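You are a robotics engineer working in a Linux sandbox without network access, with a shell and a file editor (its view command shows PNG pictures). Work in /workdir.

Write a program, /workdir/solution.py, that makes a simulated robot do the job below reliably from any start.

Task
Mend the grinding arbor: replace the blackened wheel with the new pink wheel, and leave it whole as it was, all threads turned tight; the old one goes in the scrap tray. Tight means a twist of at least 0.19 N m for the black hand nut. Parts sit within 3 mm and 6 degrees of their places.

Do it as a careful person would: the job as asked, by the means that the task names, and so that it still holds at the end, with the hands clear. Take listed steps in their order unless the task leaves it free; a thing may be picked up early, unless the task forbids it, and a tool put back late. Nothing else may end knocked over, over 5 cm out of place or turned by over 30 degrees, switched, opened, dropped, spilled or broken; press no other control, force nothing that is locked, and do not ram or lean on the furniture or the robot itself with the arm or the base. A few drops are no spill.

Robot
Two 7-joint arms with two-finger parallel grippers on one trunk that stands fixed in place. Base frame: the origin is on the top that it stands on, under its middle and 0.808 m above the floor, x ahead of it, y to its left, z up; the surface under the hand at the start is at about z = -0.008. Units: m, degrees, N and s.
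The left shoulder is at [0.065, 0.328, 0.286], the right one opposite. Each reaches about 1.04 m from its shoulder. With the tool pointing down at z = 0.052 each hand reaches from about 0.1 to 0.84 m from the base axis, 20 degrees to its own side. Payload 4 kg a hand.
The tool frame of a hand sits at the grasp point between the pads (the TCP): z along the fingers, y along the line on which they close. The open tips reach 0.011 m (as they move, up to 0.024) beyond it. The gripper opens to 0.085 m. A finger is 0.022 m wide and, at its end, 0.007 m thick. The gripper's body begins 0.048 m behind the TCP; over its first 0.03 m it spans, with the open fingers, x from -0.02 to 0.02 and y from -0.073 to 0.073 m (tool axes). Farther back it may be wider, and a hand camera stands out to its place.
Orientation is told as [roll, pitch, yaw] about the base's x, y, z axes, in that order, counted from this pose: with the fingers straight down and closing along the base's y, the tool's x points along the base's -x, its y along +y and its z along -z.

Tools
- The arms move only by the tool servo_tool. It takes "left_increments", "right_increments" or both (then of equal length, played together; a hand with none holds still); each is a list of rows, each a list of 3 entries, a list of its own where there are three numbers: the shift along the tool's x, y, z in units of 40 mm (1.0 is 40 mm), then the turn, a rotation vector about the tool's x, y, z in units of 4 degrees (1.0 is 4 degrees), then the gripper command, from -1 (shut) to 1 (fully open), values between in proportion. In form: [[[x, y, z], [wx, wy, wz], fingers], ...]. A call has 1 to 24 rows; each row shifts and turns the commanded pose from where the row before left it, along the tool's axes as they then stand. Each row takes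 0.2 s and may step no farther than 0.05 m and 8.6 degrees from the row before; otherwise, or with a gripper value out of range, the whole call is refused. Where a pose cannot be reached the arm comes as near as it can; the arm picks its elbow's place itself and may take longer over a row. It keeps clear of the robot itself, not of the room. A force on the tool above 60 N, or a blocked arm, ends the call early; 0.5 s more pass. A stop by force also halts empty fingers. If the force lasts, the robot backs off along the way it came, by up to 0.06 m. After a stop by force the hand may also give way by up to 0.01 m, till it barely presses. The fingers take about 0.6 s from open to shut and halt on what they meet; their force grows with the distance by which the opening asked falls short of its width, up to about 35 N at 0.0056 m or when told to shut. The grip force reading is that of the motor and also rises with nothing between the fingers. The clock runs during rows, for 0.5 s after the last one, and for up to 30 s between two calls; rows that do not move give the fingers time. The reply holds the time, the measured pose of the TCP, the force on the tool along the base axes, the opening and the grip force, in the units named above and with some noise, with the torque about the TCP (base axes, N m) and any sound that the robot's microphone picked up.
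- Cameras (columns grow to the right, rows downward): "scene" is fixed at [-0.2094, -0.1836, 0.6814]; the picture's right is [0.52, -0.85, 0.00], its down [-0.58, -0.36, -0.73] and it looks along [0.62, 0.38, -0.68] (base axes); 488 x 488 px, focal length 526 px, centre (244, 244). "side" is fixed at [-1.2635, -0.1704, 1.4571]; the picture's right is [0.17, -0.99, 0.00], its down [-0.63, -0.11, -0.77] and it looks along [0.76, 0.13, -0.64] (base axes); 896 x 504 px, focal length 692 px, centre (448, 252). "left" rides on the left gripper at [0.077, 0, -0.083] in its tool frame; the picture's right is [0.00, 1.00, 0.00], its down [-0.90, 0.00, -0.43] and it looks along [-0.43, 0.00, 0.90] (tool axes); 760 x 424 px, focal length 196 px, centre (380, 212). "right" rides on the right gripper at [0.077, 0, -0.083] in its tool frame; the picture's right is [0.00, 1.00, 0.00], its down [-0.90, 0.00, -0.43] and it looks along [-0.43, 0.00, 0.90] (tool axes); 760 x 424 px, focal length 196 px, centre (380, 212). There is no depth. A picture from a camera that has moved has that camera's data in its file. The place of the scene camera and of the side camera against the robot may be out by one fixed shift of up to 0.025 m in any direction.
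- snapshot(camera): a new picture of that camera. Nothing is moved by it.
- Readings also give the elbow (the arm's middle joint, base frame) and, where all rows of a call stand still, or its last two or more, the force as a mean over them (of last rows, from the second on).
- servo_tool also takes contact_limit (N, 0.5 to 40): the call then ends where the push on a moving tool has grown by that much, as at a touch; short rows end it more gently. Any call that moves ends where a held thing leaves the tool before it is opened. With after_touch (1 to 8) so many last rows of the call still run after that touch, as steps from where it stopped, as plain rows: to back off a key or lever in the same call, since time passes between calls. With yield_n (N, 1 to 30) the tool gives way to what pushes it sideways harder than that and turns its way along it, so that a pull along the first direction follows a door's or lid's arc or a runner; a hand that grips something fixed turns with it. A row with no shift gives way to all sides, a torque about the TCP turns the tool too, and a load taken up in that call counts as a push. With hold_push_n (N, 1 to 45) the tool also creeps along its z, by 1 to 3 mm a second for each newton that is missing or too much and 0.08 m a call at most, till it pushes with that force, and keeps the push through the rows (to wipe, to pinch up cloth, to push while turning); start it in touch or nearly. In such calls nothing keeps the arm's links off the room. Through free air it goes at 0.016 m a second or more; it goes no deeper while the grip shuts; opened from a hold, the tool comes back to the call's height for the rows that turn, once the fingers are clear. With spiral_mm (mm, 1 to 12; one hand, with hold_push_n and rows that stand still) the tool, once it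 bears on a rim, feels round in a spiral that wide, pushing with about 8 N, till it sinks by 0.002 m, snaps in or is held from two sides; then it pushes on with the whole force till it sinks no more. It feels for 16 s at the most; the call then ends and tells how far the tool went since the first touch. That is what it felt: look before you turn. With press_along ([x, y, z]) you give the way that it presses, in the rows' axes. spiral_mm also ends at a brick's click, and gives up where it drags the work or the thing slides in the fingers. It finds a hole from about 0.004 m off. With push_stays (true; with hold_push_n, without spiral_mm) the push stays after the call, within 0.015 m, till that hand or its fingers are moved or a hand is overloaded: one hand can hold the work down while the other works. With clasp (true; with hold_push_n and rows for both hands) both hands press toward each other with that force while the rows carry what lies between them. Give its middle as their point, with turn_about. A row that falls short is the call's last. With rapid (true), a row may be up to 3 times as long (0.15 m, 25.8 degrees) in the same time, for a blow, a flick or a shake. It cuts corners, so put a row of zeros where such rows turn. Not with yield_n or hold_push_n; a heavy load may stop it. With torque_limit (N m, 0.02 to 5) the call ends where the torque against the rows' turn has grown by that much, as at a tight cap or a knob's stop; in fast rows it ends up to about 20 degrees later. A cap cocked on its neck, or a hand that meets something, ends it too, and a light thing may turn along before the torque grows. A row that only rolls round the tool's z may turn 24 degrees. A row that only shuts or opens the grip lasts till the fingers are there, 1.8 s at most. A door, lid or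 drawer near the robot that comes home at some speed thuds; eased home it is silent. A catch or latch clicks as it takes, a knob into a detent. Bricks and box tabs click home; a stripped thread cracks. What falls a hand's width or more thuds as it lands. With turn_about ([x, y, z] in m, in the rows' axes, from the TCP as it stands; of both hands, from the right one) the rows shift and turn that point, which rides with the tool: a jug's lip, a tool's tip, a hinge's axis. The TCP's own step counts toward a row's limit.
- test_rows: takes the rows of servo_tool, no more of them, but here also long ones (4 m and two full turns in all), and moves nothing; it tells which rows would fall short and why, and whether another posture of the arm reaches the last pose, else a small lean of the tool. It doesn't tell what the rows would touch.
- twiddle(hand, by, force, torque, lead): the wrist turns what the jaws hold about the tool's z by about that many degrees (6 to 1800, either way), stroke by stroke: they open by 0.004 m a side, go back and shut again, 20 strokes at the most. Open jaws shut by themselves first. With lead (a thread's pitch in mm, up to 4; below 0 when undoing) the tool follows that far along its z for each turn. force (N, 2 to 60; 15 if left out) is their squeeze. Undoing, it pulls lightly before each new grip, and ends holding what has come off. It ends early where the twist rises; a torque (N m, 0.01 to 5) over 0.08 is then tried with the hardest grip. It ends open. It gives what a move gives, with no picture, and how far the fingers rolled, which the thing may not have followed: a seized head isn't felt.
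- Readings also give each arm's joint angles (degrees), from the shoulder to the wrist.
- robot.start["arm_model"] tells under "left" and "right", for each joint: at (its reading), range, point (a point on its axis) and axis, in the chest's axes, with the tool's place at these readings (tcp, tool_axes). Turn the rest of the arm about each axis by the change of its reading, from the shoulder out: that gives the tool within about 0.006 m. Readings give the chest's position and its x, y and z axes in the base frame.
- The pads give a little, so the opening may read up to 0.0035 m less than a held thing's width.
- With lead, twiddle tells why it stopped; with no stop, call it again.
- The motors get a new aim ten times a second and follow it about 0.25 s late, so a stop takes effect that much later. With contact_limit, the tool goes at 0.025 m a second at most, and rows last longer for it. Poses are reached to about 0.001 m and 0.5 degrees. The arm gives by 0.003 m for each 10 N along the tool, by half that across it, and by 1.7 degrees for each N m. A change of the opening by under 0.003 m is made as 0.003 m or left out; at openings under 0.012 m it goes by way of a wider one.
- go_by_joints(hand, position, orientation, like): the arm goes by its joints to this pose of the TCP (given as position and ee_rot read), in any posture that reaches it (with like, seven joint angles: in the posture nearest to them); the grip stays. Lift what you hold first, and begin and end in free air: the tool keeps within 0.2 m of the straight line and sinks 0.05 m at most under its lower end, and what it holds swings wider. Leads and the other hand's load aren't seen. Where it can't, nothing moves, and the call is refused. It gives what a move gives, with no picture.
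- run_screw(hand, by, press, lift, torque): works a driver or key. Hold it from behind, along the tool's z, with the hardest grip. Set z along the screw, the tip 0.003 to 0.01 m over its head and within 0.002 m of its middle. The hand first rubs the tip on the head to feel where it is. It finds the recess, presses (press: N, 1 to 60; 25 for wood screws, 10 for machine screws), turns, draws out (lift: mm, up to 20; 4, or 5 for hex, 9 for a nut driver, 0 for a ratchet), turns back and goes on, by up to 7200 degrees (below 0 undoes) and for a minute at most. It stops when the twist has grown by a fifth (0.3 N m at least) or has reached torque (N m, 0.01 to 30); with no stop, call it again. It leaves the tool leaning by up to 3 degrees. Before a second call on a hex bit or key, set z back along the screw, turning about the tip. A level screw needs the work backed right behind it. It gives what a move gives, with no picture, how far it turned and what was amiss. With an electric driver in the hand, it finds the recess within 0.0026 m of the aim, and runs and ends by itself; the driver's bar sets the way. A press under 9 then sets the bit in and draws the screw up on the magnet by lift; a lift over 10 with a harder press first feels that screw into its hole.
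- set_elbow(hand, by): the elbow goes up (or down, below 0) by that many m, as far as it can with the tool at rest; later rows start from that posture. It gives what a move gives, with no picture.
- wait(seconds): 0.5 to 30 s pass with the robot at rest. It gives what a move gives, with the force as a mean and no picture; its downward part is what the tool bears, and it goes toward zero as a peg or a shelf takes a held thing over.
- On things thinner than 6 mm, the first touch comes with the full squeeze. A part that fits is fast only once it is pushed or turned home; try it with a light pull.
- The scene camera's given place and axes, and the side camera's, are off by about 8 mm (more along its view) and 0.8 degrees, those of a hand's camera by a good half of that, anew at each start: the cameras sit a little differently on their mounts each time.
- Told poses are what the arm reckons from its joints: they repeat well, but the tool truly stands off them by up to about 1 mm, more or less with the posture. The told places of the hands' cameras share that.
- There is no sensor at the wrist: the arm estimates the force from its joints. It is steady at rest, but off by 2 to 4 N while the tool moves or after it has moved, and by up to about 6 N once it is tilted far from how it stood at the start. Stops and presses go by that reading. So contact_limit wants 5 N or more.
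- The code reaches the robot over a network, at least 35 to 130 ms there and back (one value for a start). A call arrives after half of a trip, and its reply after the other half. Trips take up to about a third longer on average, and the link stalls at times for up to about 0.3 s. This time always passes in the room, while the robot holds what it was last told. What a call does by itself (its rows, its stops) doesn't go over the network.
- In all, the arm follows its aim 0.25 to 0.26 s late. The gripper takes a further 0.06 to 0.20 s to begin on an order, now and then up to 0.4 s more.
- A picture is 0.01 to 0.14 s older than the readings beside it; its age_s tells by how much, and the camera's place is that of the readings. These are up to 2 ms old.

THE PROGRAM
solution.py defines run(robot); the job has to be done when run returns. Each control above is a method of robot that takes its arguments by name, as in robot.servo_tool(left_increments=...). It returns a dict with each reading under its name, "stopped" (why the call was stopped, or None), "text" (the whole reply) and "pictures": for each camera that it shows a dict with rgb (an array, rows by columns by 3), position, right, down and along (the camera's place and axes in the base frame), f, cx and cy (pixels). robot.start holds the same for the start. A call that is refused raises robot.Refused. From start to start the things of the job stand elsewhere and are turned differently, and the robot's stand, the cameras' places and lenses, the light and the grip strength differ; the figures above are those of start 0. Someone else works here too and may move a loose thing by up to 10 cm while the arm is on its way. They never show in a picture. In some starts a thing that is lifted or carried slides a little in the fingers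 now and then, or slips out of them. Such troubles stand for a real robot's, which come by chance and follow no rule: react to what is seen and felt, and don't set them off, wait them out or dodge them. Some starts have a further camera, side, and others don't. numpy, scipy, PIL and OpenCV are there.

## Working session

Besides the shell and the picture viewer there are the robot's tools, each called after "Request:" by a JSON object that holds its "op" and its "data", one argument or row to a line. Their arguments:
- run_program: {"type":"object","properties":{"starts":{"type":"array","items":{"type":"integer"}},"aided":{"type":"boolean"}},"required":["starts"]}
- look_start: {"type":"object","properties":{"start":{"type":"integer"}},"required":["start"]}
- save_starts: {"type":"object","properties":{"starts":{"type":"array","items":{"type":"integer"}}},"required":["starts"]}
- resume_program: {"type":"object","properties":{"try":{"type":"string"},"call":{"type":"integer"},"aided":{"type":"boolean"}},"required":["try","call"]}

Start 0 reads:
clock: 0.0
left_position: [0.4028, 0.3658, 0.3209]
left_ee_rot: [0.0, -0.2, 0.2]
left_wrist_force: [-0.1, 0.0, 0.0]
left_wrist_torque: [0.0, -0.02, -0.01]
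left_gripper_width: 0.0853
left_grasp_force: 0.1
left_joint angles: [110.5, -38.3, 74.9, 100.1, 36.9, 91.0, 141.2]
left_elbow: [0.1589, 0.5659, 0.62]
right_position: [0.3762, 0.0097, 0.3452]
right_ee_rot: [0.0, 0.0, 0.0]
right_wrist_force: [0.0, 0.0, 0.0]
right_wrist_torque: [0.0, -0.01, 0.0]
right_gripper_width: 0.0853
right_grasp_force: 0.0
right_joint angles: [47.8, 21.0, 1.4, 73.4, -0.5, 85.6, 133.5]
right_elbow: [0.1651, -0.2218, 0.679]
chest position: [0.0001, -0.0001, 0.2857]
chest axes: [[1.0, -0.0003, 0.0], [0.0003, 1.0, 0.0], [0.0, 0.0, 1.0]]
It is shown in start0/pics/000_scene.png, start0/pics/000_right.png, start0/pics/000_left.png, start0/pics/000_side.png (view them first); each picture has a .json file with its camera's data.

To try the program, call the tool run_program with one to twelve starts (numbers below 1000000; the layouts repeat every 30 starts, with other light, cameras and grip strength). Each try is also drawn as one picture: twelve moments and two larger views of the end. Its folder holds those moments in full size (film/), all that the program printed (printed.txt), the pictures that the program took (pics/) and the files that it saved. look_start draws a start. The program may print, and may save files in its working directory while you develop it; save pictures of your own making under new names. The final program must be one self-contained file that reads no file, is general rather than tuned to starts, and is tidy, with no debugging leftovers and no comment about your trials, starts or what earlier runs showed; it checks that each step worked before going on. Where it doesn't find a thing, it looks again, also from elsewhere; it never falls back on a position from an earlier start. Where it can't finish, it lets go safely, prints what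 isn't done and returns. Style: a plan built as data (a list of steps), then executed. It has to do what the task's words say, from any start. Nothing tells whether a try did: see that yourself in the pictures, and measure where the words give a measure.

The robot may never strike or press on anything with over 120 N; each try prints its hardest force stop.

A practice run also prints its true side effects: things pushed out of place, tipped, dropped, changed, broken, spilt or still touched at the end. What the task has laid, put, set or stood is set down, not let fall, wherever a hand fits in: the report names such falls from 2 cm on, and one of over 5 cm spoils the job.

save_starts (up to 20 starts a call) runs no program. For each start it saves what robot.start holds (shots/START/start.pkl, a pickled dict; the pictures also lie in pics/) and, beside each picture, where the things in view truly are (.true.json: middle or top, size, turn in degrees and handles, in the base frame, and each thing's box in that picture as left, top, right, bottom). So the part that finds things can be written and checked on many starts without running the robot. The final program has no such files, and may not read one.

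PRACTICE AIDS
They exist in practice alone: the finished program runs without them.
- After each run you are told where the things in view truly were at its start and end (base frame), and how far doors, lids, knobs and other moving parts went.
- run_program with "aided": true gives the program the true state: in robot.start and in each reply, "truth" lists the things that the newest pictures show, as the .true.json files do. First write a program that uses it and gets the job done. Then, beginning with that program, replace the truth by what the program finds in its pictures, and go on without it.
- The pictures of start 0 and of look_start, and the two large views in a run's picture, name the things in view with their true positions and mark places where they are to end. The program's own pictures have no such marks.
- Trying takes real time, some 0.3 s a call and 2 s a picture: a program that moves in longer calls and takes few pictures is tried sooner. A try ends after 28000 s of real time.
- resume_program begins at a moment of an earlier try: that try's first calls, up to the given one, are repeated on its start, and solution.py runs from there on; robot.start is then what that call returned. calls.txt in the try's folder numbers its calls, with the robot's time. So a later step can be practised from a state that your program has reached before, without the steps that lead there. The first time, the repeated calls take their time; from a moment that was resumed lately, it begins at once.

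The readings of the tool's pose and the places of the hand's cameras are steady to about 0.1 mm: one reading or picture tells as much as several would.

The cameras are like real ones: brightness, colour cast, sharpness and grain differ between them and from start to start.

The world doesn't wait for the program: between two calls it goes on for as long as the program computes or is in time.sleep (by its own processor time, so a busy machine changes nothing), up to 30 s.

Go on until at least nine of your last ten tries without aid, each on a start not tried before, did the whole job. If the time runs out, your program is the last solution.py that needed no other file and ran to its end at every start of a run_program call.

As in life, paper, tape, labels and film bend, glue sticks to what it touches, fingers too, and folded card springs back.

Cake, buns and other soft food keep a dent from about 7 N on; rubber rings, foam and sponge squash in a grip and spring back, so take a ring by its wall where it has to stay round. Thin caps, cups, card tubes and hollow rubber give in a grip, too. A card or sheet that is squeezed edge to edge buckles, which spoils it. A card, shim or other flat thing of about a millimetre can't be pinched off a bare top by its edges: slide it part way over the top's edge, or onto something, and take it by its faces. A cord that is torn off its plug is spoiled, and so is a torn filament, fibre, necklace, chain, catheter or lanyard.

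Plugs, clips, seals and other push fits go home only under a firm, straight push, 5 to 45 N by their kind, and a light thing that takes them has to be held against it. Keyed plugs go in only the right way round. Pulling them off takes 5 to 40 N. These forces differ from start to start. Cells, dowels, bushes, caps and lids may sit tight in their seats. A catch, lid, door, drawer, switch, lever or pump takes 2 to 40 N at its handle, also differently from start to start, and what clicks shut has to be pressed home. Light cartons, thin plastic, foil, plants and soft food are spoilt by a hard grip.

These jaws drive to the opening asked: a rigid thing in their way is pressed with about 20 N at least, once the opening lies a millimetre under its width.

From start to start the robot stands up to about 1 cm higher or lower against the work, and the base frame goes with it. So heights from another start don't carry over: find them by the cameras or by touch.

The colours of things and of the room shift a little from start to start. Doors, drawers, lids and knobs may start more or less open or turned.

```bash
cd /workdir; ls -laR . | head -50; cat start0/pics/*.json; nproc; python3 -V
```

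```text
.:
total 16
drwxr-xr-x  4 agent agent 4096 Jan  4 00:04 .
drwxr-xr-x 22 root  root  4096 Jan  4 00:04 ..
drwxr-xr-x  2 agent agent 4096 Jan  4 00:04 pics
drwxr-xr-x  3 agent agent 4096 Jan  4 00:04 start0

./pics:
total 8
drwxr-xr-x 2 agent agent 4096 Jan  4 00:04 .
drwxr-xr-x 4 agent agent 4096 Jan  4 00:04 ..

./start0:
total 12
drwxr-xr-x 3 agent agent 4096 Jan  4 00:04 .
drwxr-xr-x 4 agent agent 4096 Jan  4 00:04 ..
drwxr-xr-x 2 agent agent 4096 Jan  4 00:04 pics

./start0/pics:
total 2024
drwxr-xr-x 2 agent agent   4096 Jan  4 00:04 .
drwxr-xr-x 3 agent agent   4096 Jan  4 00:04 ..
-rw-r--r-- 1 agent agent    194 Jan  1  1970 000_left.json
-rw-r--r-- 1 agent agent 460738 Jan  1  1970 000_left.png
-rw-r--r-- 1 agent agent    196 Jan  1  1970 000_right.json
-rw-r--r-- 1 agent agent 528189 Jan  1  1970 000_right.png
-rw-r--r-- 1 agent agent    200 Jan  1  1970 000_scene.json
-rw-r--r-- 1 agent agent 353160 Jan  1  1970 000_scene.png
-rw-r--r-- 1 agent agent    198 Jan  1  1970 000_side.json
-rw-r--r-- 1 agent agent 697783 Jan  1  1970 000_side.png
{"position": [0.3265, 0.3664, 0.4039], "right": [-0.0028, 1.0, -0.0015], "down": [0.9006, 0.0032, 0.4346], "along": [0.4346, -0.0, -0.9007], "f": 195.9, "cx": 380.0, "cy": 212.0, "age_s": 0.047}{"position": [0.2991, 0.0089, 0.4285], "right": [0.0004, 1.0, -0.0014], "down": [0.9023, 0.0002, 0.4311], "along": [0.4311, -0.0015, -0.9023], "f": 195.9, "cx": 380.0, "cy": 212.0, "age_s": 0.056}{"position": [-0.2094, -0.1836, 0.6814], "right": [0.5226, -0.8526, 0.0], "down": [-0.5826, -0.3571, -0.7302], "along": [0.6225, 0.3816, -0.6833], "f": 526.1, "cx": 244.0, "cy": 244.0, "age_s": 0.108}{"position": [-1.2635, -0.1704, 1.4571], "right": [0.17, -0.9854, 0.0], "down": [-0.6267, -0.1081, -0.7718], "along": [0.7605, 0.1312, -0.6359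], "f": 692.4, "cx": 448.0, "cy": 252.0, "age_s": 0.107}2
Python 3.13.15
```

View /workdir/start0/pics/000_scene.png

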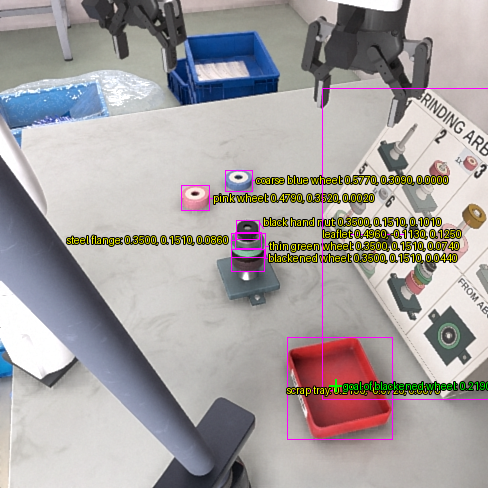

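View /workdir/start0/pics/000_right.png

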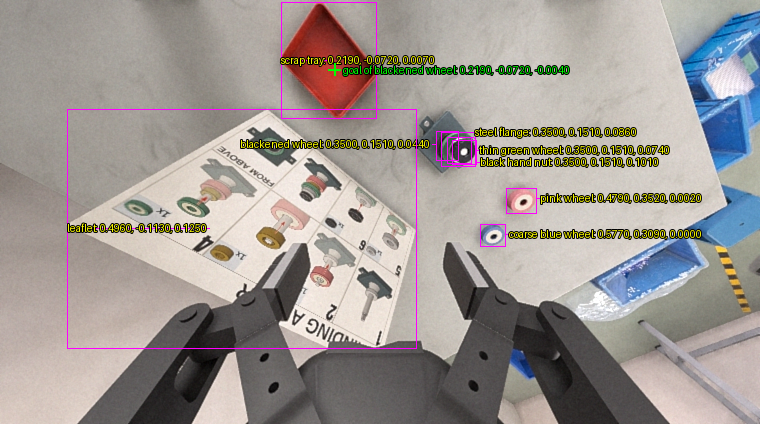

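View /workdir/start0/pics/000_left.png

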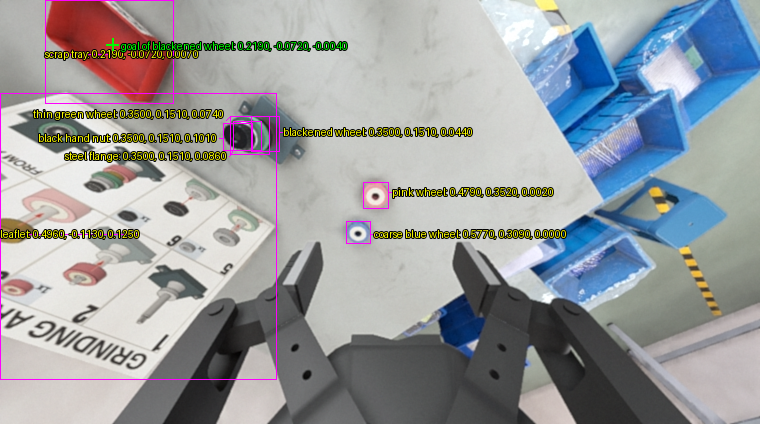

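View /workdir/start0/pics/000_side.png

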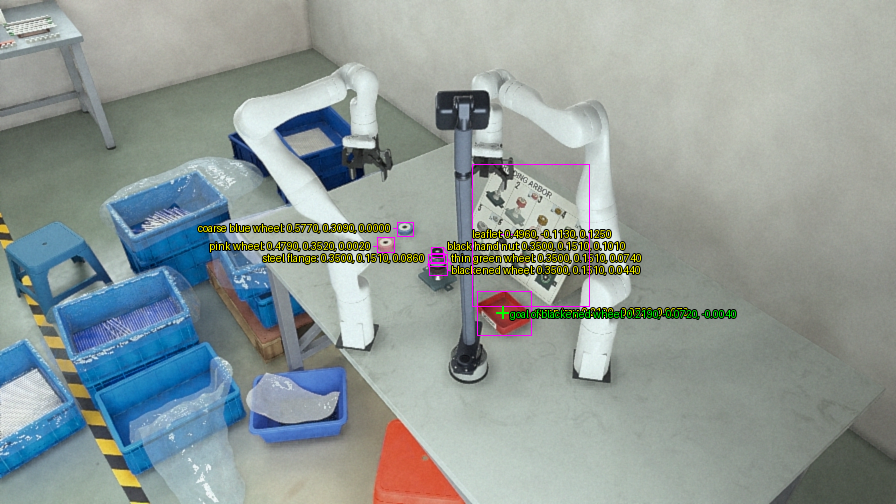

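Request:
{"op": "save_starts", "data": {
  "starts": [0,1,2,3,4,5,6,7,8,9,10,11,12,13,14,15,16,17,18,19]
}}

```text
shots/0: start.pkl, pics/000_scene.true.json, pics/000_right.true.json, pics/000_left.true.json, pics/000_side.true.json
shots/1: start.pkl, pics/000_scene.true.json, pics/000_right.true.json, pics/000_left.true.json, pics/000_side.true.json
shots/2: start.pkl, pics/000_scene.true.json, pics/000_right.true.json, pics/000_left.true.json, pics/000_side.true.json
shots/3: start.pkl, pics/000_scene.true.json, pics/000_right.true.json, pics/000_left.true.json, pics/000_side.true.json
shots/4: start.pkl, pics/000_scene.true.json, pics/000_right.true.json, pics/000_left.true.json, pics/000_side.true.json
shots/5: start.pkl, pics/000_scene.true.json, pics/000_right.true.json, pics/000_left.true.json, pics/000_side.true.json
shots/6: start.pkl, pics/000_scene.true.json, pics/000_right.true.json, pics/000_left.true.json, pics/000_side.true.json
shots/7: start.pkl, pics/000_scene.true.json, pics/000_right.true.json, pics/000_left.true.json, pics/000_side.true.json
shots/8: start.pkl, pics/000_scene.true.json, pics/000_right.true.json, pics/000_left.true.json, pics/000_side.true.json
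shots/9: start.pkl, pics/000_scene.true.json, pics/000_right.true.json, pics/000_left.true.json, pics/000_side.true.json
shots/10: start.pkl, pics/000_scene.true.json, pics/000_right.true.json, pics/000_left.true.json, pics/000_side.true.json
shots/11: start.pkl, pics/000_scene.true.json, pics/000_right.true.json, pics/000_left.true.json, pics/000_side.true.json
shots/12: start.pkl, pics/000_scene.true.json, pics/000_right.true.json, pics/000_left.true.json, pics/000_side.true.json
shots/13: start.pkl, pics/000_scene.true.json, pics/000_right.true.json, pics/000_left.true.json, pics/000_side.true.json
shots/14: start.pkl, pics/000_scene.true.json, pics/000_right.true.json, pics/000_left.true.json, pics/000_side.true.json
shots/15: start.pkl, pics/000_scene.true.json, pics/000_right.true.json, pics/000_left.true.json, pics/000_side.true.json
shots/16: start.pkl, pics/000_scene.true.json, pics/000_right.true.json, pics/000_left.true.json, pics/000_side.true.json
shots/17: start.pkl, pics/000_scene.true.json, pics/000_right.true.json, pics/000_left.true.json, pics/000_side.true.json
shots/18: start.pkl, pics/000_scene.true.json, pics/000_right.true.json, pics/000_left.true.json, pics/000_side.true.json
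shots/19: start.pkl, pics/000_scene.true.json, pics/000_right.true.json, pics/000_left.true.json, pics/000_side.true.json
```

```bash
cd /workdir; ls -R shots | head -40; cat shots/0/pics/*scene.true.json
```

```text
shots:
0
1
10
11
12
13
14
15
16
17
18
19
2
3
4
5
6
7
8
9

shots/0:
pics
start.pkl

shots/0/pics:
000_left.json
000_left.png
000_left.true.json
000_right.json
000_right.png
000_right.true.json
000_scene.json
000_scene.png
000_scene.true.json
000_side.json
000_side.png
000_side.true.json

{"time_s": 0.0, "things": [{"name": "pink wheel", "centre": [0.479, 0.352, 0.002], "size": [0.056, 0.056, 0.02], "yaw": 48.0, "tilt": 0, "foot_top_z": [-0.008, 0.012], "box": [181, 185, 209, 210]}, {"name": "thin green wheel", "centre": [0.35, 0.151, 0.074], "size": [0.056, 0.056, 0.012], "yaw": -133.0, "tilt": 0, "foot_top_z": [0.068, 0.08], "box": [231, 233, 265, 257]}, {"name": "steel flange", "centre": [0.35, 0.151, 0.086], "size": [0.042, 0.042, 0.012], "yaw": -133.0, "tilt": 0, "foot_top_z": [0.08, 0.092], "box": [235, 232, 261, 248]}, {"name": "black hand nut", "centre": [0.35, 0.151, 0.101], "size": [0.036, 0.036, 0.016], "yaw": -133.0, "tilt": 0, "foot_top_z": [0.093, 0.109], "box": [236, 220, 259, 239]}, {"name": "blackened wheel", "centre": [0.35, 0.151, 0.044], "size": [0.056, 0.056, 0.02], "yaw": -133.0, "tilt": 0, "foot_top_z": [0.034, 0.054], "box": [231, 249, 264, 271]}, {"name": "scrap", "top": [0.219, -0.072, -0.004], "size": [0.124, 0.104], "yaw": -136.0}, {"name": "leaflet", "centre": [0.496, -0.113, 0.125], "size": [0.42, 0.193, 0.265], "yaw": -132.0, "tilt": 0, "foot_top_z": [-0.008, 0.257], "box": [322, 88, 488, 399]}, {"name": "coarse blue wheel", "centre": [0.577, 0.309, 0.0], "size": [0.056, 0.056, 0.016], "yaw": -133.0, "tilt": 0, "foot_top_z": [-0.008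, 0.008], "box": [225, 170, 252, 191]}, {"name": "scrap tray", "centre": [0.219, -0.072, 0.007], "size": [0.13, 0.11, 0.03], "yaw": -136.0, "tilt": 0, "foot_top_z": [-0.008, 0.022], "box": [287, 337, 392, 439]}]}
```

```bash
cd /workdir; cat > tools_dump.py <<'E'
import json,pickle,sys,glob
for s in sorted(int(p.split('/')[1]) for p in glob.glob('shots/*')):
    st=pickle.load(open(f'shots/{s}/start.pkl','rb'))
    T={}
    for f in glob.glob(f'shots/{s}/pics/*.true.json'):
        for t in json.load(open(f))['things']:
            T.setdefault(t['name'],[t,[]])[1].append(f.split('_')[-1][:2])
    print('==',s,list(st['pictures']),st['left_position'],st['right_position'],st['left_ee_rot'],st['right_ee_rot'])
    for n in sorted(T):
        t,c=T[n]
        print('  ',n,t.get('centre',t.get('top')),t['size'],t['yaw'],t.get('foot_top_z'),sorted(c))
E
python3 tools_dump.py; python3 -c "
import pickle
st=pickle.load(open('shots/0/start.pkl','rb'))
for k,v in st.items():
    if k!='pictures': print(k,v)
print({k:(v if k!='rgb' else v.shape) for k,v in st['pictures']['left'].items()})"
```

```text
== 0 ['scene', 'right', 'left', 'side'] [0.4028, 0.3658, 0.3209] [0.3762, 0.0097, 0.3452] [0.0, -0.2, 0.2] [0.0, 0.0, 0.0]
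   black hand nut [0.35, 0.151, 0.101] [0.036, 0.036, 0.016] -133.0 [0.093, 0.109] ['le', 'ri', 'sc', 'si']
   blackened wheel [0.35, 0.151, 0.044] [0.056, 0.056, 0.02] -133.0 [0.034, 0.054] ['le', 'ri', 'sc', 'si']
   coarse blue wheel [0.577, 0.309, 0.0] [0.056, 0.056, 0.016] -133.0 [-0.008, 0.008] ['le', 'ri', 'sc', 'si']
   leaflet [0.496, -0.113, 0.125] [0.42, 0.193, 0.265] -132.0 [-0.008, 0.257] ['le', 'ri', 'sc', 'si']
   pink wheel [0.479, 0.352, 0.002] [0.056, 0.056, 0.02] 48.0 [-0.008, 0.012] ['le', 'ri', 'sc', 'si']
   scrap [0.219, -0.072, -0.004] [0.124, 0.104] -136.0 None ['le', 'ri', 'sc', 'si']
   scrap tray [0.219, -0.072, 0.007] [0.13, 0.11, 0.03] -136.0 [-0.008, 0.022] ['le', 'ri', 'sc', 'si']
   steel flange [0.35, 0.151, 0.086] [0.042, 0.042, 0.012] -133.0 [0.08, 0.092] ['le', 'ri', 'sc', 'si']
   thin green wheel [0.35, 0.151, 0.074] [0.056, 0.056, 0.012] -133.0 [0.068, 0.08] ['le', 'ri', 'sc', 'si']
== 1 ['scene', 'right', 'left', 'side'] [0.4267, 0.171, 0.354] [0.4983, -0.2949, 0.3193] [0.0, 0.0, -0.2] [0.0, 0.0, -0.3]
   black hand nut [0.538, -0.055, 0.103] [0.036, 0.036, 0.016] 171.0 [0.095, 0.111] ['le', 'ri', 'sc', 'si']
   blackened wheel [0.538, -0.055, 0.046] [0.056, 0.056, 0.02] 171.0 [0.036, 0.056] ['le', 'ri', 'sc', 'si']
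   leaflet [0.489, -0.281, 0.127] [0.42, 0.193, 0.265] 165.0 [-0.006, 0.26] ['le', 'ri', 'sc', 'si']
   pink wheel [0.659, -0.081, 0.004] [0.056, 0.056, 0.02] 62.0 [-0.006, 0.014] ['le', 'ri', 'sc', 'si']
   scrap [0.255, 0.034, -0.002] [0.124, 0.104] -173.0 None ['le', 'ri', 'sc', 'si']
   scrap tray [0.255, 0.034, 0.009] [0.13, 0.11, 0.03] -173.0 [-0.006, 0.024] ['le', 'ri', 'sc', 'si']
   steel flange [0.538, -0.055, 0.088] [0.042, 0.042, 0.012] 171.0 [0.082, 0.094] ['le', 'ri', 'sc', 'si']
   thin green wheel [0.538, -0.055, 0.076] [0.056, 0.056, 0.012] 171.0 [0.07, 0.082] ['le', 'ri', 'sc', 'si']
== 2 ['scene', 'right', 'left', 'side'] [0.4205, 0.1853, 0.3499] [0.4309, -0.1591, 0.3565] [0.0, 0.0, 0.0] [0.0, 0.0, -0.1]
   black hand nut [0.577, -0.01, 0.105] [0.036, 0.036, 0.016] 179.0 [0.097, 0.113] ['le', 'ri', 'sc', 'si']
   blackened wheel [0.577, -0.01, 0.048] [0.056, 0.056, 0.02] 179.0 [0.038, 0.058] ['le', 'ri', 'sc', 'si']
   leaflet [0.661, -0.321, 0.129] [0.42, 0.193, 0.265] 176.0 [-0.004, 0.261] ['le', 'ri', 'sc', 'si']
   pink wheel [0.834, 0.144, 0.006] [0.056, 0.056, 0.02] -16.0 [-0.004, 0.016] ['le', 'ri', 'sc', 'si']
   scrap [0.372, -0.075, 0.0] [0.124, 0.104] 167.0 None ['le', 'ri', 'sc', 'si']
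   scrap tray [0.372, -0.075, 0.011] [0.13, 0.11, 0.03] 167.0 [-0.004, 0.026] ['le', 'ri', 'sc', 'si']
   steel flange [0.577, -0.01, 0.09] [0.042, 0.042, 0.012] 179.0 [0.084, 0.096] ['le', 'ri', 'sc', 'si']
   thin green wheel [0.577, -0.01, 0.078] [0.056, 0.056, 0.012] 179.0 [0.072, 0.084] ['le', 'ri', 'sc', 'si']
   wide brass spacer [0.577, -0.01, 0.065] [0.036, 0.036, 0.014] 179.0 [0.058, 0.072] ['le', 'ri', 'sc', 'si']
== 3 ['scene', 'right', 'left', 'side'] [0.4091, 0.2086, 0.3719] [0.4184, -0.19, 0.3613] [-0.1, -0.1, -0.1] [0.0, 0.0, 0.0]
   black hand nut [0.492, -0.017, 0.101] [0.036, 0.036, 0.016] 177.0 [0.093, 0.109] ['le', 'ri', 'sc', 'si']
   blackened wheel [0.492, -0.017, 0.045] [0.056, 0.056, 0.02] 177.0 [0.035, 0.055] ['le', 'ri', 'sc', 'si']
   leaflet [0.471, -0.288, 0.125] [0.42, 0.193, 0.265] -180.0 [-0.007, 0.258] ['le', 'ri', 'sc', 'si']
   pink wheel [0.836, 0.056, 0.003] [0.056, 0.056, 0.02] 132.0 [-0.007, 0.013] ['le', 'ri', 'sc', 'si']
   scrap [0.204, 0.024, -0.003] [0.124, 0.104] 180.0 None ['le', 'ri', 'sc', 'si']
   steel flange [0.492, -0.017, 0.087] [0.042, 0.042, 0.012] 177.0 [0.081, 0.093] ['le', 'ri', 'sc', 'si']
   thin green wheel [0.492, -0.017, 0.075] [0.056, 0.056, 0.012] 177.0 [0.069, 0.081] ['le', 'ri', 'sc', 'si']
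   wide brass spacer [0.492, -0.017, 0.062] [0.036, 0.036, 0.014] 177.0 [0.055, 0.069] ['le', 'ri', 'sc', 'si']
== 4 ['scene', 'right', 'left', 'side'] [0.3704, 0.2736, 0.3519] [0.3618, -0.1002, 0.352] [0.0, -0.1, 0.1] [0.1, 0.0, 0.1]
   black hand nut [0.247, 0.091, 0.1] [0.036, 0.036, 0.016] -75.0 [0.092, 0.108] ['le', 'ri', 'sc', 'si']
   blackened wheel [0.247, 0.091, 0.043] [0.056, 0.056, 0.02] -75.0 [0.033, 0.053] ['le', 'ri', 'sc', 'si']
   coarse blue wheel [0.233, 0.367, -0.001] [0.056, 0.056, 0.016] -75.0 [-0.009, 0.007] ['le', 'ri', 'sc', 'si']
   leaflet [0.537, 0.154, 0.124] [0.42, 0.193, 0.265] -68.0 [-0.009, 0.257] ['le', 'ri', 'sc', 'si']
   pink wheel [0.201, 0.181, 0.001] [0.056, 0.056, 0.02] 51.0 [-0.009, 0.011] ['le', 'ri', 'sc', 'si']
   scrap [0.242, -0.216, -0.005] [0.124, 0.104] -49.0 None ['le', 'ri', 'sc', 'si']
   scrap tray [0.242, -0.216, 0.006] [0.13, 0.11, 0.03] -49.0 [-0.009, 0.021] ['le', 'ri', 'sc', 'si']
   steel flange [0.247, 0.091, 0.085] [0.042, 0.042, 0.012] -75.0 [0.079, 0.091] ['le', 'ri', 'sc', 'si']
   thin green wheel [0.247, 0.091, 0.073] [0.056, 0.056, 0.012] -75.0 [0.067, 0.079] ['le', 'ri', 'sc', 'si']
   wide brass spacer [0.247, 0.091, 0.06] [0.036, 0.036, 0.014] -75.0 [0.053, 0.067] ['le', 'ri', 'sc', 'si']
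== 5 ['scene', 'right', 'left', 'side'] [0.3629, 0.0977, 0.3694] [0.3947, -0.2365, 0.3706] [0.0, 0.0, -0.1] [-0.1, -0.1, 0.0]
   black hand nut [0.507, -0.074, 0.107] [0.036, 0.036, 0.016] 169.0 [0.099, 0.115] ['le', 'ri', 'sc', 'si']
   blackened wheel [0.507, -0.074, 0.051] [0.056, 0.056, 0.02] 169.0 [0.041, 0.061] ['le', 'ri', 'sc', 'si']
   leaflet [0.441, -0.34, 0.131] [0.42, 0.193, 0.265] 156.0 [-0.001, 0.264] ['le', 'ri', 'sc', 'si']
   pink wheel [0.627, -0.103, 0.009] [0.056, 0.056, 0.02] -139.0 [-0.001, 0.019] ['le', 'ri', 'sc', 'si']
   scrap [0.33, 0.003, 0.003] [0.124, 0.104] 156.0 None ['le', 'ri', 'sc', 'si']
   scrap tray [0.33, 0.003, 0.014] [0.13, 0.11, 0.03] 156.0 [-0.001, 0.029] ['le', 'ri', 'sc', 'si']
   steel flange [0.507, -0.074, 0.093] [0.042, 0.042, 0.012] 169.0 [0.087, 0.099] ['le', 'ri', 'sc', 'si']
   thin green wheel [0.507, -0.074, 0.081] [0.056, 0.056, 0.012] 169.0 [0.075, 0.087] ['le', 'ri', 'sc', 'si']
   wide brass spacer [0.507, -0.074, 0.068] [0.036, 0.036, 0.014] 169.0 [0.061, 0.075] ['le', 'ri', 'sc', 'si']
== 6 ['scene', 'right', 'left', 'side'] [0.4249, 0.4694, 0.3981] [0.3761, -0.0199, 0.31] [0.0, 0.1, 0.1] [0.1, -0.1, 0.0]
   black hand nut [0.28, 0.123, 0.106] [0.036, 0.036, 0.016] -124.0 [0.098, 0.114] ['le', 'ri', 'sc', 'si']
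   blackened wheel [0.28, 0.123, 0.049] [0.056, 0.056, 0.02] -124.0 [0.039, 0.059] ['le', 'ri', 'sc', 'si']
   coarse blue wheel [0.482, 0.312, 0.005] [0.056, 0.056, 0.016] -124.0 [-0.003, 0.013] ['le', 'ri', 'sc', 'si']
   leaflet [0.607, 0.09, 0.13] [0.42, 0.193, 0.265] -128.0 [-0.003, 0.262] ['le', 'ri', 'sc', 'si']
   pink wheel [0.326, 0.281, 0.007] [0.056, 0.056, 0.02] 127.0 [-0.003, 0.017] ['le', 'ri', 'sc', 'si']
   scrap [0.194, -0.089, 0.001] [0.124, 0.104] -123.0 None ['le', 'ri', 'sc', 'si']
   scrap tray [0.194, -0.089, 0.012] [0.13, 0.11, 0.03] -123.0 [-0.003, 0.027] ['le', 'ri', 'sc', 'si']
   steel flange [0.28, 0.123, 0.091] [0.042, 0.042, 0.012] -124.0 [0.085, 0.097] ['le', 'ri', 'sc', 'si']
   thin green wheel [0.28, 0.123, 0.079] [0.056, 0.056, 0.012] -124.0 [0.073, 0.085] ['le', 'ri', 'sc', 'si']
   wide brass spacer [0.28, 0.123, 0.066] [0.036, 0.036, 0.014] -124.0 [0.059, 0.073] ['le', 'ri', 'sc', 'si']
== 7 ['scene', 'right', 'left', 'side'] [0.4718, 0.524, 0.2959] [0.3743, 0.0417, 0.2652] [0.0, 0.0, 0.1] [-0.1, 0.0, 0.0]
   black hand nut [0.4, 0.378, 0.102] [0.036, 0.036, 0.016] -129.0 [0.094, 0.11] ['le', 'ri', 'sc', 'si']
   blackened wheel [0.4, 0.378, 0.046] [0.056, 0.056, 0.02] -129.0 [0.036, 0.056] ['le', 'ri', 'sc', 'si']
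   coarse blue wheel [0.616, 0.55, 0.002] [0.056, 0.056, 0.016] -129.0 [-0.006, 0.01] ['le', 'ri', 'sc', 'si']
   leaflet [0.671, 0.183, 0.127] [0.42, 0.193, 0.265] -116.0 [-0.006, 0.259] ['le', 'ri', 'sc', 'si']
   pink wheel [0.525, 0.387, 0.004] [0.056, 0.056, 0.02] 102.0 [-0.006, 0.014] ['le', 'ri', 'sc', 'si']
   scrap [0.213, 0.166, -0.002] [0.124, 0.104] -103.0 None ['le', 'ri', 'sc', 'si']
   scrap tray [0.213, 0.166, 0.009] [0.13, 0.11, 0.03] -103.0 [-0.006, 0.024] ['le', 'ri', 'sc', 'si']
   steel flange [0.4, 0.378, 0.088] [0.042, 0.042, 0.012] -129.0 [0.082, 0.094] ['le', 'ri', 'sc', 'si']
   thin green wheel [0.4, 0.378, 0.076] [0.056, 0.056, 0.012] -129.0 [0.07, 0.082] ['le', 'ri', 'sc', 'si']
   wide brass spacer [0.4, 0.378, 0.063] [0.036, 0.036, 0.014] -129.0 [0.056, 0.07] ['le', 'ri', 'sc', 'si']
== 8 ['scene', 'right', 'left', 'side'] [0.3366, 0.1662, 0.3778] [0.4304, -0.1621, 0.3266] [0.0, 0.0, 0.0] [0.0, 0.0, 0.0]
   black hand nut [0.542, 0.009, 0.102] [0.036, 0.036, 0.016] 178.0 [0.094, 0.11] ['le', 'ri', 'sc', 'si']
   blackened wheel [0.542, 0.009, 0.046] [0.056, 0.056, 0.02] 178.0 [0.036, 0.056] ['le', 'ri', 'sc', 'si']
   leaflet [0.599, -0.286, 0.127] [0.42, 0.193, 0.265] -173.0 [-0.006, 0.259] ['le', 'ri', 'sc', 'si']
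   pink wheel [0.941, 0.104, 0.004] [0.056, 0.056, 0.02] 2.0 [-0.006, 0.014] ['le', 'ri', 'sc', 'si']
   scrap [0.262, 0.015, -0.002] [0.124, 0.104] -146.0 None ['le', 'ri', 'sc', 'si']
   scrap tray [0.262, 0.015, 0.009] [0.13, 0.11, 0.03] -146.0 [-0.006, 0.024] ['le', 'ri', 'sc', 'si']
   steel flange [0.542, 0.009, 0.088] [0.042, 0.042, 0.012] 178.0 [0.082, 0.094] ['le', 'ri', 'sc', 'si']
   thin green wheel [0.542, 0.009, 0.076] [0.056, 0.056, 0.012] 178.0 [0.07, 0.082] ['le', 'ri', 'sc', 'si']
== 9 ['scene', 'right', 'left', 'side'] [0.4708, 0.2725, 0.3268] [0.4374, -0.1426, 0.3248] [-0.1, -0.2, 0.0] [0.0, 0.0, 0.0]
   black hand nut [0.575, -0.027, 0.106] [0.036, 0.036, 0.016] 178.0 [0.098, 0.114] ['le', 'ri', 'sc', 'si']
   blackened wheel [0.575, -0.027, 0.05] [0.056, 0.056, 0.02] 178.0 [0.04, 0.06] ['le', 'ri', 'sc', 'si']
   leaflet [0.505, -0.232, 0.13] [0.42, 0.193, 0.265] 169.0 [-0.002, 0.263] ['le', 'ri', 'sc', 'si']
   pink wheel [0.789, 0.085, 0.008] [0.056, 0.056, 0.02] -49.0 [-0.002, 0.018] ['le', 'ri', 'sc', 'si']
   scrap [0.36, 0.066, 0.002] [0.124, 0.104] 176.0 None ['le', 'ri', 'sc', 'si']
   scrap tray [0.36, 0.066, 0.013] [0.13, 0.11, 0.03] 176.0 [-0.002, 0.028] ['le', 'ri', 'sc', 'si']
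   steel flange [0.575, -0.027, 0.092] [0.042, 0.042, 0.012] 178.0 [0.086, 0.098] ['le', 'ri', 'sc', 'si']
   thin green wheel [0.575, -0.027, 0.08] [0.056, 0.056, 0.012] 178.0 [0.074, 0.086] ['le', 'ri', 'sc', 'si']
== 10 ['scene', 'right', 'left', 'side'] [0.4324, 0.1569, 0.3631] [0.4088, -0.21, 0.3592] [0.0, -0.1, 0.1] [0.1, 0.0, -0.1]
   black hand nut [0.543, -0.043, 0.101] [0.036, 0.036, 0.016] 173.0 [0.093, 0.109] ['le', 'ri', 'sc', 'si']
   blackened wheel [0.543, -0.043, 0.044] [0.056, 0.056, 0.02] 173.0 [0.034, 0.054] ['le', 'ri', 'sc', 'si']
   leaflet [0.471, -0.216, 0.125] [0.42, 0.193, 0.265] 172.0 [-0.008, 0.258] ['le', 'ri', 'sc', 'si']
   pink wheel [0.663, 0.124, 0.002] [0.056, 0.056, 0.02] -40.0 [-0.008, 0.012] ['le', 'ri', 'sc', 'si']
   scrap [0.304, 0.011, -0.004] [0.124, 0.104] -153.0 None ['le', 'ri', 'sc', 'si']
   scrap tray [0.304, 0.011, 0.007] [0.13, 0.11, 0.03] -153.0 [-0.008, 0.022] ['le', 'ri', 'sc', 'si']
   steel flange [0.543, -0.043, 0.086] [0.042, 0.042, 0.012] 173.0 [0.08, 0.092] ['le', 'ri', 'sc', 'si']
   thin green wheel [0.543, -0.043, 0.074] [0.056, 0.056, 0.012] 173.0 [0.068, 0.08] ['le', 'ri', 'sc', 'si']
== 11 ['scene', 'right', 'left', 'side'] [0.4158, 0.1975, 0.3693] [0.4805, -0.2535, 0.3263] [0.0, -0.1, 0.1] [0.0, 0.0, 0.0]
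   black hand nut [0.513, -0.022, 0.104] [0.036, 0.036, 0.016] 2.0 [0.096, 0.112] ['le', 'ri', 'sc', 'si']
   blackened wheel [0.513, -0.022, 0.048] [0.056, 0.056, 0.02] 2.0 [0.038, 0.058] ['le', 'ri', 'sc', 'si']
   coarse blue wheel [0.241, 0.029, 0.004] [0.056, 0.056, 0.016] 2.0 [-0.004, 0.012] ['le', 'ri', 'sc', 'si']
   leaflet [0.602, 0.191, 0.128] [0.42, 0.193, 0.265] 0.0 [-0.004, 0.261] ['le', 'ri', 'sc', 'si']
   pink wheel [0.353, -0.006, 0.006] [0.056, 0.056, 0.02] 137.0 [-0.004, 0.016] ['le', 'ri', 'sc', 'si']
   scrap [0.723, -0.024, 0.0] [0.124, 0.104] 42.0 None ['le', 'ri', 'sc', 'si']
   steel flange [0.513, -0.022, 0.09] [0.042, 0.042, 0.012] 2.0 [0.084, 0.096] ['le', 'ri', 'sc', 'si']
   thin green wheel [0.513, -0.022, 0.078] [0.056, 0.056, 0.012] 2.0 [0.072, 0.084] ['le', 'ri', 'sc', 'si']
== 12 ['scene', 'right', 'left', 'side'] [0.4119, 0.2058, 0.3566] [0.348, -0.1431, 0.3896] [0.0, -0.1, 0.0] [-0.2, 0.0, 0.4]
   black hand nut [0.565, 0.011, 0.106] [0.036, 0.036, 0.016] -177.0 [0.098, 0.114] ['le', 'ri', 'sc', 'si']
   blackened wheel [0.565, 0.011, 0.049] [0.056, 0.056, 0.02] -177.0 [0.039, 0.059] ['le', 'ri', 'sc', 'si']
   leaflet [0.558, -0.328, 0.13] [0.42, 0.193, 0.265] -167.0 [-0.003, 0.262] ['le', 'ri', 'sc', 'si']
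   pink wheel [0.746, -0.025, 0.007] [0.056, 0.056, 0.02] 10.0 [-0.003, 0.017] ['le', 'ri', 'sc', 'si']
   scrap [0.361, -0.052, 0.001] [0.124, 0.104] 169.0 None ['le', 'ri', 'sc', 'si']
   scrap tray [0.361, -0.052, 0.012] [0.13, 0.11, 0.03] 169.0 [-0.003, 0.027] ['le', 'ri', 'sc', 'si']
   steel flange [0.565, 0.011, 0.091] [0.042, 0.042, 0.012] -177.0 [0.085, 0.097] ['le', 'ri', 'sc', 'si']
   thin green wheel [0.565, 0.011, 0.079] [0.056, 0.056, 0.012] -177.0 [0.073, 0.085] ['le', 'ri', 'sc', 'si']
   wide brass spacer [0.565, 0.011, 0.066] [0.036, 0.036, 0.014] -177.0 [0.059, 0.073] ['le', 'ri', 'sc', 'si']
== 13 ['scene', 'right', 'left', 'side'] [0.4271, 0.1702, 0.3199] [0.3532, -0.1312, 0.3884] [0.0, 0.0, 0.0] [0.0, 0.0, 0.1]
   black hand nut [0.457, 0.032, 0.1] [0.036, 0.036, 0.016] 10.0 [0.092, 0.108] ['le', 'ri', 'sc', 'si']
   blackened wheel [0.457, 0.032, 0.044] [0.056, 0.056, 0.02] 10.0 [0.034, 0.054] ['le', 'ri', 'sc', 'si']
   coarse blue wheel [0.181, 0.042, 0.0] [0.056, 0.056, 0.016] 10.0 [-0.008, 0.008] ['le', 'ri', 'sc', 'si']
   leaflet [0.461, 0.294, 0.125] [0.42, 0.193, 0.265] 26.0 [-0.008, 0.257] ['le', 'ri', 'sc', 'si']
   pink wheel [0.283, 0.055, 0.002] [0.056, 0.056, 0.02] -179.0 [-0.008, 0.012] ['le', 'ri', 'sc', 'si']
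   scrap [0.717, -0.029, -0.004] [0.124, 0.104] 34.0 None ['le', 'ri', 'sc', 'si']
   steel flange [0.457, 0.032, 0.086] [0.042, 0.042, 0.012] 10.0 [0.08, 0.092] ['le', 'ri', 'sc', 'si']
   thin green wheel [0.457, 0.032, 0.074] [0.056, 0.056, 0.012] 10.0 [0.068, 0.08] ['le', 'ri', 'sc', 'si']
   wide brass spacer [0.457, 0.032, 0.061] [0.036, 0.036, 0.014] 10.0 [0.054, 0.068] ['le', 'ri', 'sc', 'si']
== 14 ['scene', 'right', 'left', 'side'] [0.4215, 0.1834, 0.3306] [0.4646, -0.2829, 0.3647] [0.0, 0.0, 0.0] [0.0, -0.1, -0.1]
   black hand nut [0.573, -0.08, 0.107] [0.036, 0.036, 0.016] 170.0 [0.099, 0.115] ['le', 'ri', 'sc', 'si']
   blackened wheel [0.573, -0.08, 0.05] [0.056, 0.056, 0.02] 170.0 [0.04, 0.06] ['le', 'ri', 'sc', 'si']
   leaflet [0.484, -0.263, 0.131] [0.42, 0.193, 0.265] 162.0 [-0.002, 0.263] ['le', 'ri', 'sc', 'si']
   pink wheel [0.666, 0.025, 0.008] [0.056, 0.056, 0.02] 32.0 [-0.002, 0.018] ['le', 'ri', 'sc', 'si']
   scrap [0.344, -0.007, 0.002] [0.124, 0.104] -176.0 None ['le', 'ri', 'sc', 'si']
   scrap tray [0.344, -0.007, 0.013] [0.13, 0.11, 0.03] -176.0 [-0.002, 0.028] ['le', 'ri', 'sc', 'si']
   steel flange [0.573, -0.08, 0.092] [0.042, 0.042, 0.012] 170.0 [0.086, 0.098] ['le', 'ri', 'sc', 'si']
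   thin green wheel [0.573, -0.08, 0.08] [0.056, 0.056, 0.012] 170.0 [0.074, 0.086] ['le', 'ri', 'sc', 'si']
   wide brass spacer [0.573, -0.08, 0.067] [0.036, 0.036, 0.014] 170.0 [0.06, 0.074] ['le', 'ri', 'sc', 'si']
== 15 ['scene', 'right', 'left', 'side'] [0.412, 0.204, 0.3084] [0.3647, -0.0893, 0.3924] [0.0, 0.0, 0.0] [-0.1, 0.1, 0.0]
   black hand nut [0.57, -0.027, 0.107] [0.036, 0.036, 0.016] 177.0 [0.099, 0.115] ['le', 'ri', 'sc', 'si']
   blackened wheel [0.57, -0.027, 0.05] [0.056, 0.056, 0.02] 177.0 [0.04, 0.06] ['le', 'ri', 'sc', 'si']
   pink wheel [0.798, 0.119, 0.008] [0.056, 0.056, 0.02] 77.0 [-0.002, 0.018] ['le', 'ri', 'sc', 'si']
   scrap [0.272, 0.069, 0.002] [0.124, 0.104] 177.0 None ['le', 'ri', 'sc', 'si']
   scrap tray [0.272, 0.069, 0.013] [0.13, 0.11, 0.03] 177.0 [-0.002, 0.028] ['le', 'ri', 'sc', 'si']
   steel flange [0.57, -0.027, 0.092] [0.042, 0.042, 0.012] 177.0 [0.086, 0.098] ['le', 'ri', 'sc', 'si']
   thin green wheel [0.57, -0.027, 0.08] [0.056, 0.056, 0.012] 177.0 [0.074, 0.086] ['le', 'ri', 'sc', 'si']
== 16 ['scene', 'right', 'left', 'side'] [0.3568, 0.1183, 0.3833] [0.3739, -0.2674, 0.3836] [0.0, 0.0, 0.0] [0.0, 0.0, 0.0]
   black hand nut [0.377, -0.064, 0.108] [0.036, 0.036, 0.016] -13.0 [0.1, 0.116] ['le', 'ri', 'sc', 'si']
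   blackened wheel [0.377, -0.064, 0.051] [0.056, 0.056, 0.02] -13.0 [0.041, 0.061] ['le', 'ri', 'sc', 'si']
   coarse blue wheel [0.127, 0.056, 0.007] [0.056, 0.056, 0.016] -13.0 [-0.001, 0.015] ['le', 'ri', 'sc', 'si']
   leaflet [0.494, 0.18, 0.132] [0.42, 0.193, 0.265] -1.0 [-0.001, 0.265] ['le', 'ri', 'sc', 'si']
   pink wheel [0.25, -0.023, 0.009] [0.056, 0.056, 0.02] 126.0 [-0.001, 0.019] ['le', 'ri', 'sc', 'si']
   scrap [0.604, -0.1, 0.003] [0.124, 0.104] -4.0 None ['le', 'ri', 'sc', 'si']
   steel flange [0.377, -0.064, 0.093] [0.042, 0.042, 0.012] -13.0 [0.087, 0.099] ['le', 'ri', 'sc', 'si']
   thin green wheel [0.377, -0.064, 0.081] [0.056, 0.056, 0.012] -13.0 [0.075, 0.087] ['le', 'ri', 'sc', 'si']
== 17 ['scene', 'right', 'left', 'side'] [0.4944, 0.3365, 0.2953] [0.3575, -0.1156, 0.3782] [0.0, 0.0, 0.0] [-0.1, 0.1, -0.1]
   black hand nut [0.433, 0.041, 0.102] [0.036, 0.036, 0.016] 10.0 [0.094, 0.11] ['le', 'ri', 'sc', 'si']
   blackened wheel [0.433, 0.041, 0.046] [0.056, 0.056, 0.02] 10.0 [0.036, 0.056] ['le', 'ri', 'sc', 'si']
   leaflet [0.449, 0.259, 0.126] [0.42, 0.193, 0.265] 6.0 [-0.006, 0.259] ['le', 'ri', 'sc', 'si']
   pink wheel [0.272, 0.057, 0.004] [0.056, 0.056, 0.02] 20.0 [-0.006, 0.014] ['le', 'ri', 'sc', 'si']
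   scrap [0.641, 0.081, -0.002] [0.124, 0.104] 38.0 None ['le', 'ri', 'sc', 'si']
   scrap tray [0.641, 0.081, 0.009] [0.13, 0.11, 0.03] 38.0 [-0.006, 0.024] ['le', 'ri', 'sc', 'si']
   steel flange [0.433, 0.041, 0.088] [0.042, 0.042, 0.012] 10.0 [0.082, 0.094] ['le', 'ri', 'sc', 'si']
   thin green wheel [0.433, 0.041, 0.076] [0.056, 0.056, 0.012] 10.0 [0.07, 0.082] ['le', 'ri', 'sc', 'si']
== 18 ['scene', 'right', 'left', 'side'] [0.398, 0.2312, 0.3258] [0.372, -0.0565, 0.361] [0.1, -0.1, -0.2] [0.0, 0.0, 0.0]
   black hand nut [0.278, 0.069, 0.104] [0.036, 0.036, 0.016] -95.0 [0.096, 0.112] ['le', 'ri', 'sc', 'si']
   blackened wheel [0.278, 0.069, 0.047] [0.056, 0.056, 0.02] -95.0 [0.037, 0.057] ['le', 'ri', 'sc', 'si']
   coarse blue wheel [0.359, 0.334, 0.003] [0.056, 0.056, 0.016] -95.0 [-0.005, 0.011] ['le', 'ri', 'sc', 'si']
   leaflet [0.504, -0.029, 0.128] [0.42, 0.193, 0.265] -81.0 [-0.005, 0.26] ['le', 'ri', 'sc', 'si']
   pink wheel [0.318, 0.212, 0.005] [0.056, 0.056, 0.02] 86.0 [-0.005, 0.015] ['le', 'ri', 'sc', 'si']
   scrap [0.127, -0.182, -0.001] [0.124, 0.104] -72.0 None ['le', 'ri', 'sc', 'si']
   steel flange [0.278, 0.069, 0.089] [0.042, 0.042, 0.012] -95.0 [0.083, 0.095] ['le', 'ri', 'sc', 'si']
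   thin green wheel [0.278, 0.069, 0.077] [0.056, 0.056, 0.012] -95.0 [0.071, 0.083] ['le', 'ri', 'sc', 'si']
== 19 ['scene', 'right', 'left', 'side'] [0.4155, 0.3506, 0.3415] [0.376, -0.0129, 0.3147] [-0.1, -0.1, 0.0] [0.0, 0.0, 0.0]
   black hand nut [0.237, 0.095, 0.101] [0.036, 0.036, 0.016] -80.0 [0.093, 0.109] ['le', 'ri', 'sc', 'si']
   blackened wheel [0.237, 0.095, 0.045] [0.056, 0.056, 0.02] -80.0 [0.035, 0.055] ['le', 'ri', 'sc', 'si']
   coarse blue wheel [0.25, 0.371, 0.001] [0.056, 0.056, 0.016] -80.0 [-0.007, 0.009] ['le', 'ri', 'sc', 'si']
   leaflet [0.499, 0.264, 0.125] [0.42, 0.193, 0.265] -76.0 [-0.007, 0.258] ['le', 'ri', 'sc', 'si']
   pink wheel [0.17, 0.319, 0.003] [0.056, 0.056, 0.02] 51.0 [-0.007, 0.013] ['le', 'ri', 'sc', 'si']
   scrap [0.311, -0.181, -0.003] [0.124, 0.104] -105.0 None ['le', 'ri', 'sc', 'si']
   scrap tray [0.311, -0.181, 0.008] [0.13, 0.11, 0.03] -105.0 [-0.007, 0.023] ['le', 'ri', 'sc', 'si']
   steel flange [0.237, 0.095, 0.087] [0.042, 0.042, 0.012] -80.0 [0.081, 0.093] ['le', 'ri', 'sc', 'si']
   thin green wheel [0.237, 0.095, 0.075] [0.056, 0.056, 0.012] -80.0 [0.069, 0.081] ['le', 'ri', 'sc', 'si']
   wide brass spacer [0.237, 0.095, 0.062] [0.036, 0.036, 0.014] -80.0 [0.055, 0.069] ['le', 'ri', 'sc', 'si']
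stopped None
text clock: 0.0
left_position: [0.4028, 0.3658, 0.3209]
left_ee_rot: [0.0, -0.2, 0.2]
left_wrist_force: [-0.1, 0.0, 0.0]
left_wrist_torque: [0.0, -0.02, -0.01]
left_gripper_width: 0.0853
left_grasp_force: 0.1
left_joint angles: [110.5, -38.3, 74.9, 100.1, 36.9, 91.0, 141.2]
left_elbow: [0.1589, 0.5659, 0.62]
right_position: [0.3762, 0.0097, 0.3452]
right_ee_rot: [0.0, 0.0, 0.0]
right_wrist_force: [0.0, 0.0, 0.0]
right_wrist_torque: [0.0, -0.01, 0.0]
right_gripper_width: 0.0853
right_grasp_force: 0.0
right_joint angles: [47.8, 21.0, 1.4, 73.4, -0.5, 85.6, 133.5]
right_elbow: [0.1651, -0.2218, 0.679]
chest position: [0.0001, -0.0001, 0.2857]
chest axes: [[1.0, -0.0003, 0.0], [0.0003, 1.0, 0.0], [0.0, 0.0, 1.0]]
clock 0.0
left_position [0.4028, 0.3658, 0.3209]
left_ee_rot [0.0, -0.2, 0.2]
left_wrist_force [-0.1, 0.0, 0.0]
left_wrist_torque [0.0, -0.02, -0.01]
left_gripper_width 0.0853
left_grasp_force 0.1
left_joint angles [110.5, -38.3, 74.9, 100.1, 36.9, 91.0, 141.2]
left_elbow [0.1589, 0.5659, 0.62]
right_position [0.3762, 0.0097, 0.3452]
right_ee_rot [0.0, 0.0, 0.0]
right_wrist_force [0.0, 0.0, 0.0]
right_wrist_torque [0.0, -0.01, 0.0]
right_gripper_width 0.0853
right_grasp_force 0.0
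right_joint angles [47.8, 21.0, 1.4, 73.4, -0.5, 85.6, 133.5]
right_elbow [0.1651, -0.2218, 0.679]
chest position [0.0001, -0.0001, 0.2857]
chest axes [[1.0, -0.0003, 0.0], [0.0003, 1.0, 0.0], [0.0, 0.0, 1.0]]
arm_model {'left': {'at': [110.51, -38.35, 74.86, 100.11, 36.94, 91.05, 141.21], 'range': [[-175.0, 175.0], [-126.0, 126.0], [-175.0, 175.0], [2.0, 145.0], [-175.0, 175.0], [-117.0, 117.0], [-175.0, 175.0]], 'point': [[0.06, 0.33, -0.1283], [0.065, 0.3281, 0.0], [0.1167, 0.4481, 0.165], [0.1592, 0.5664, 0.3338], [0.3188, 0.4325, 0.3422], [0.4014, 0.3662, 0.3445], [0.4021, 0.366, 0.1771]], 'axis': [[0.0, 0.0, -1.0], [0.9366, -0.3505, 0.0], [0.2174, 0.5811, 0.7843], [0.5099, 0.6175, -0.5989], [0.7812, -0.6239, 0.0218], [0.624, 0.7814, 0.0024], [0.0043, -0.0004, -1.0]], 'slides': [False, False, False, False, False, False, False], 'tcp': [0.4027, 0.366, 0.035], 'tool_axes': [[-1.0, -0.0031, -0.0043], [-0.0031, 1.0, -0.0004], [0.0043, -0.0004, -1.0]]}, 'right': {'at': [47.85, 20.98, 1.44, 73.4, -0.49, 85.63, 133.52], 'range': [[-175.0, 175.0], [-126.0, 126.0], [-175.0, 175.0], [2.0, 145.0], [-175.0, 175.0], [-117.0, 117.0], [-175.0, 175.0]], 'point': [[0.06, -0.33, -0.1283], [0.064, -0.3336, 0.0], [0.1193, -0.282, 0.1965], [0.1652, -0.2218, 0.3928], [0.3037, -0.0668, 0.3769], [0.3763, 0.0099, 0.3688], [0.3762, 0.01, 0.2013]], 'axis': [[0.0, 0.0, 1.0], [-0.7414, 0.6711, 0.0], [-0.2403, -0.2654, -0.9337], [-0.7254, 0.6882, -0.009], [-0.6868, -0.7229, 0.0763], [-0.725, 0.6887, -0.0005], [-0.0003, 0.0004, 1.0]], 'slides': [False, False, False, False, False, False, False], 'tcp': [0.3763, 0.0099, 0.0593], 'tool_axes': [[-1.0, 0.0002, -0.0003], [0.0002, 1.0, -0.0004], [0.0003, -0.0004, -1.0]]}}
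{'position': array([0.3265, 0.3664, 0.4039]), 'right': array([-0.0028,  1.    , -0.0015]), 'down': array([0.9006, 0.0032, 0.4346]), 'along': array([ 0.4346, -0.    , -0.9007]), 'f': 195.9, 'cx': 380.0, 'cy': 212.0, 'age_s': 0.047, 'rgb': (424, 760, 3)}
```

Request:
{"op": "save_starts", "data": {
  "starts": [20,21,22,23,24,25,26,27,28,29,30,31,32,33,34,35,36,37,38,39]
}}

```text
shots/20: start.pkl, pics/000_scene.true.json, pics/000_right.true.json, pics/000_left.true.json, pics/000_side.true.json
shots/21: start.pkl, pics/000_scene.true.json, pics/000_right.true.json, pics/000_left.true.json, pics/000_side.true.json
shots/22: start.pkl, pics/000_scene.true.json, pics/000_right.true.json, pics/000_left.true.json, pics/000_side.true.json
shots/23: start.pkl, pics/000_scene.true.json, pics/000_right.true.json, pics/000_left.true.json, pics/000_side.true.json
shots/24: start.pkl, pics/000_scene.true.json, pics/000_right.true.json, pics/000_left.true.json, pics/000_side.true.json
shots/25: start.pkl, pics/000_scene.true.json, pics/000_right.true.json, pics/000_left.true.json, pics/000_side.true.json
shots/26: start.pkl, pics/000_scene.true.json, pics/000_right.true.json, pics/000_left.true.json, pics/000_side.true.json
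shots/27: start.pkl, pics/000_scene.true.json, pics/000_right.true.json, pics/000_left.true.json, pics/000_side.true.json
shots/28: start.pkl, pics/000_scene.true.json, pics/000_right.true.json, pics/000_left.true.json, pics/000_side.true.json
shots/29: start.pkl, pics/000_scene.true.json, pics/000_right.true.json, pics/000_left.true.json, pics/000_side.true.json
shots/30: start.pkl, pics/000_scene.true.json, pics/000_right.true.json, pics/000_left.true.json, pics/000_side.true.json
shots/31: start.pkl, pics/000_scene.true.json, pics/000_right.true.json, pics/000_left.true.json, pics/000_side.true.json
shots/32: start.pkl, pics/000_scene.true.json, pics/000_right.true.json, pics/000_left.true.json, pics/000_side.true.json
shots/33: start.pkl, pics/000_scene.true.json, pics/000_right.true.json, pics/000_left.true.json, pics/000_side.true.json
shots/34: start.pkl, pics/000_scene.true.json, pics/000_right.true.json, pics/000_left.true.json, pics/000_side.true.json
shots/35: start.pkl, pics/000_scene.true.json, pics/000_right.true.json, pics/000_left.true.json, pics/000_side.true.json
shots/36: start.pkl, pics/000_scene.true.json, pics/000_right.true.json, pics/000_left.true.json, pics/000_side.true.json
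shots/37: start.pkl, pics/000_scene.true.json, pics/000_right.true.json, pics/000_left.true.json, pics/000_side.true.json
shots/38: start.pkl, pics/000_scene.true.json, pics/000_right.true.json, pics/000_left.true.json, pics/000_side.true.json
shots/39: start.pkl, pics/000_scene.true.json, pics/000_right.true.json, pics/000_left.true.json, pics/000_side.true.json
```

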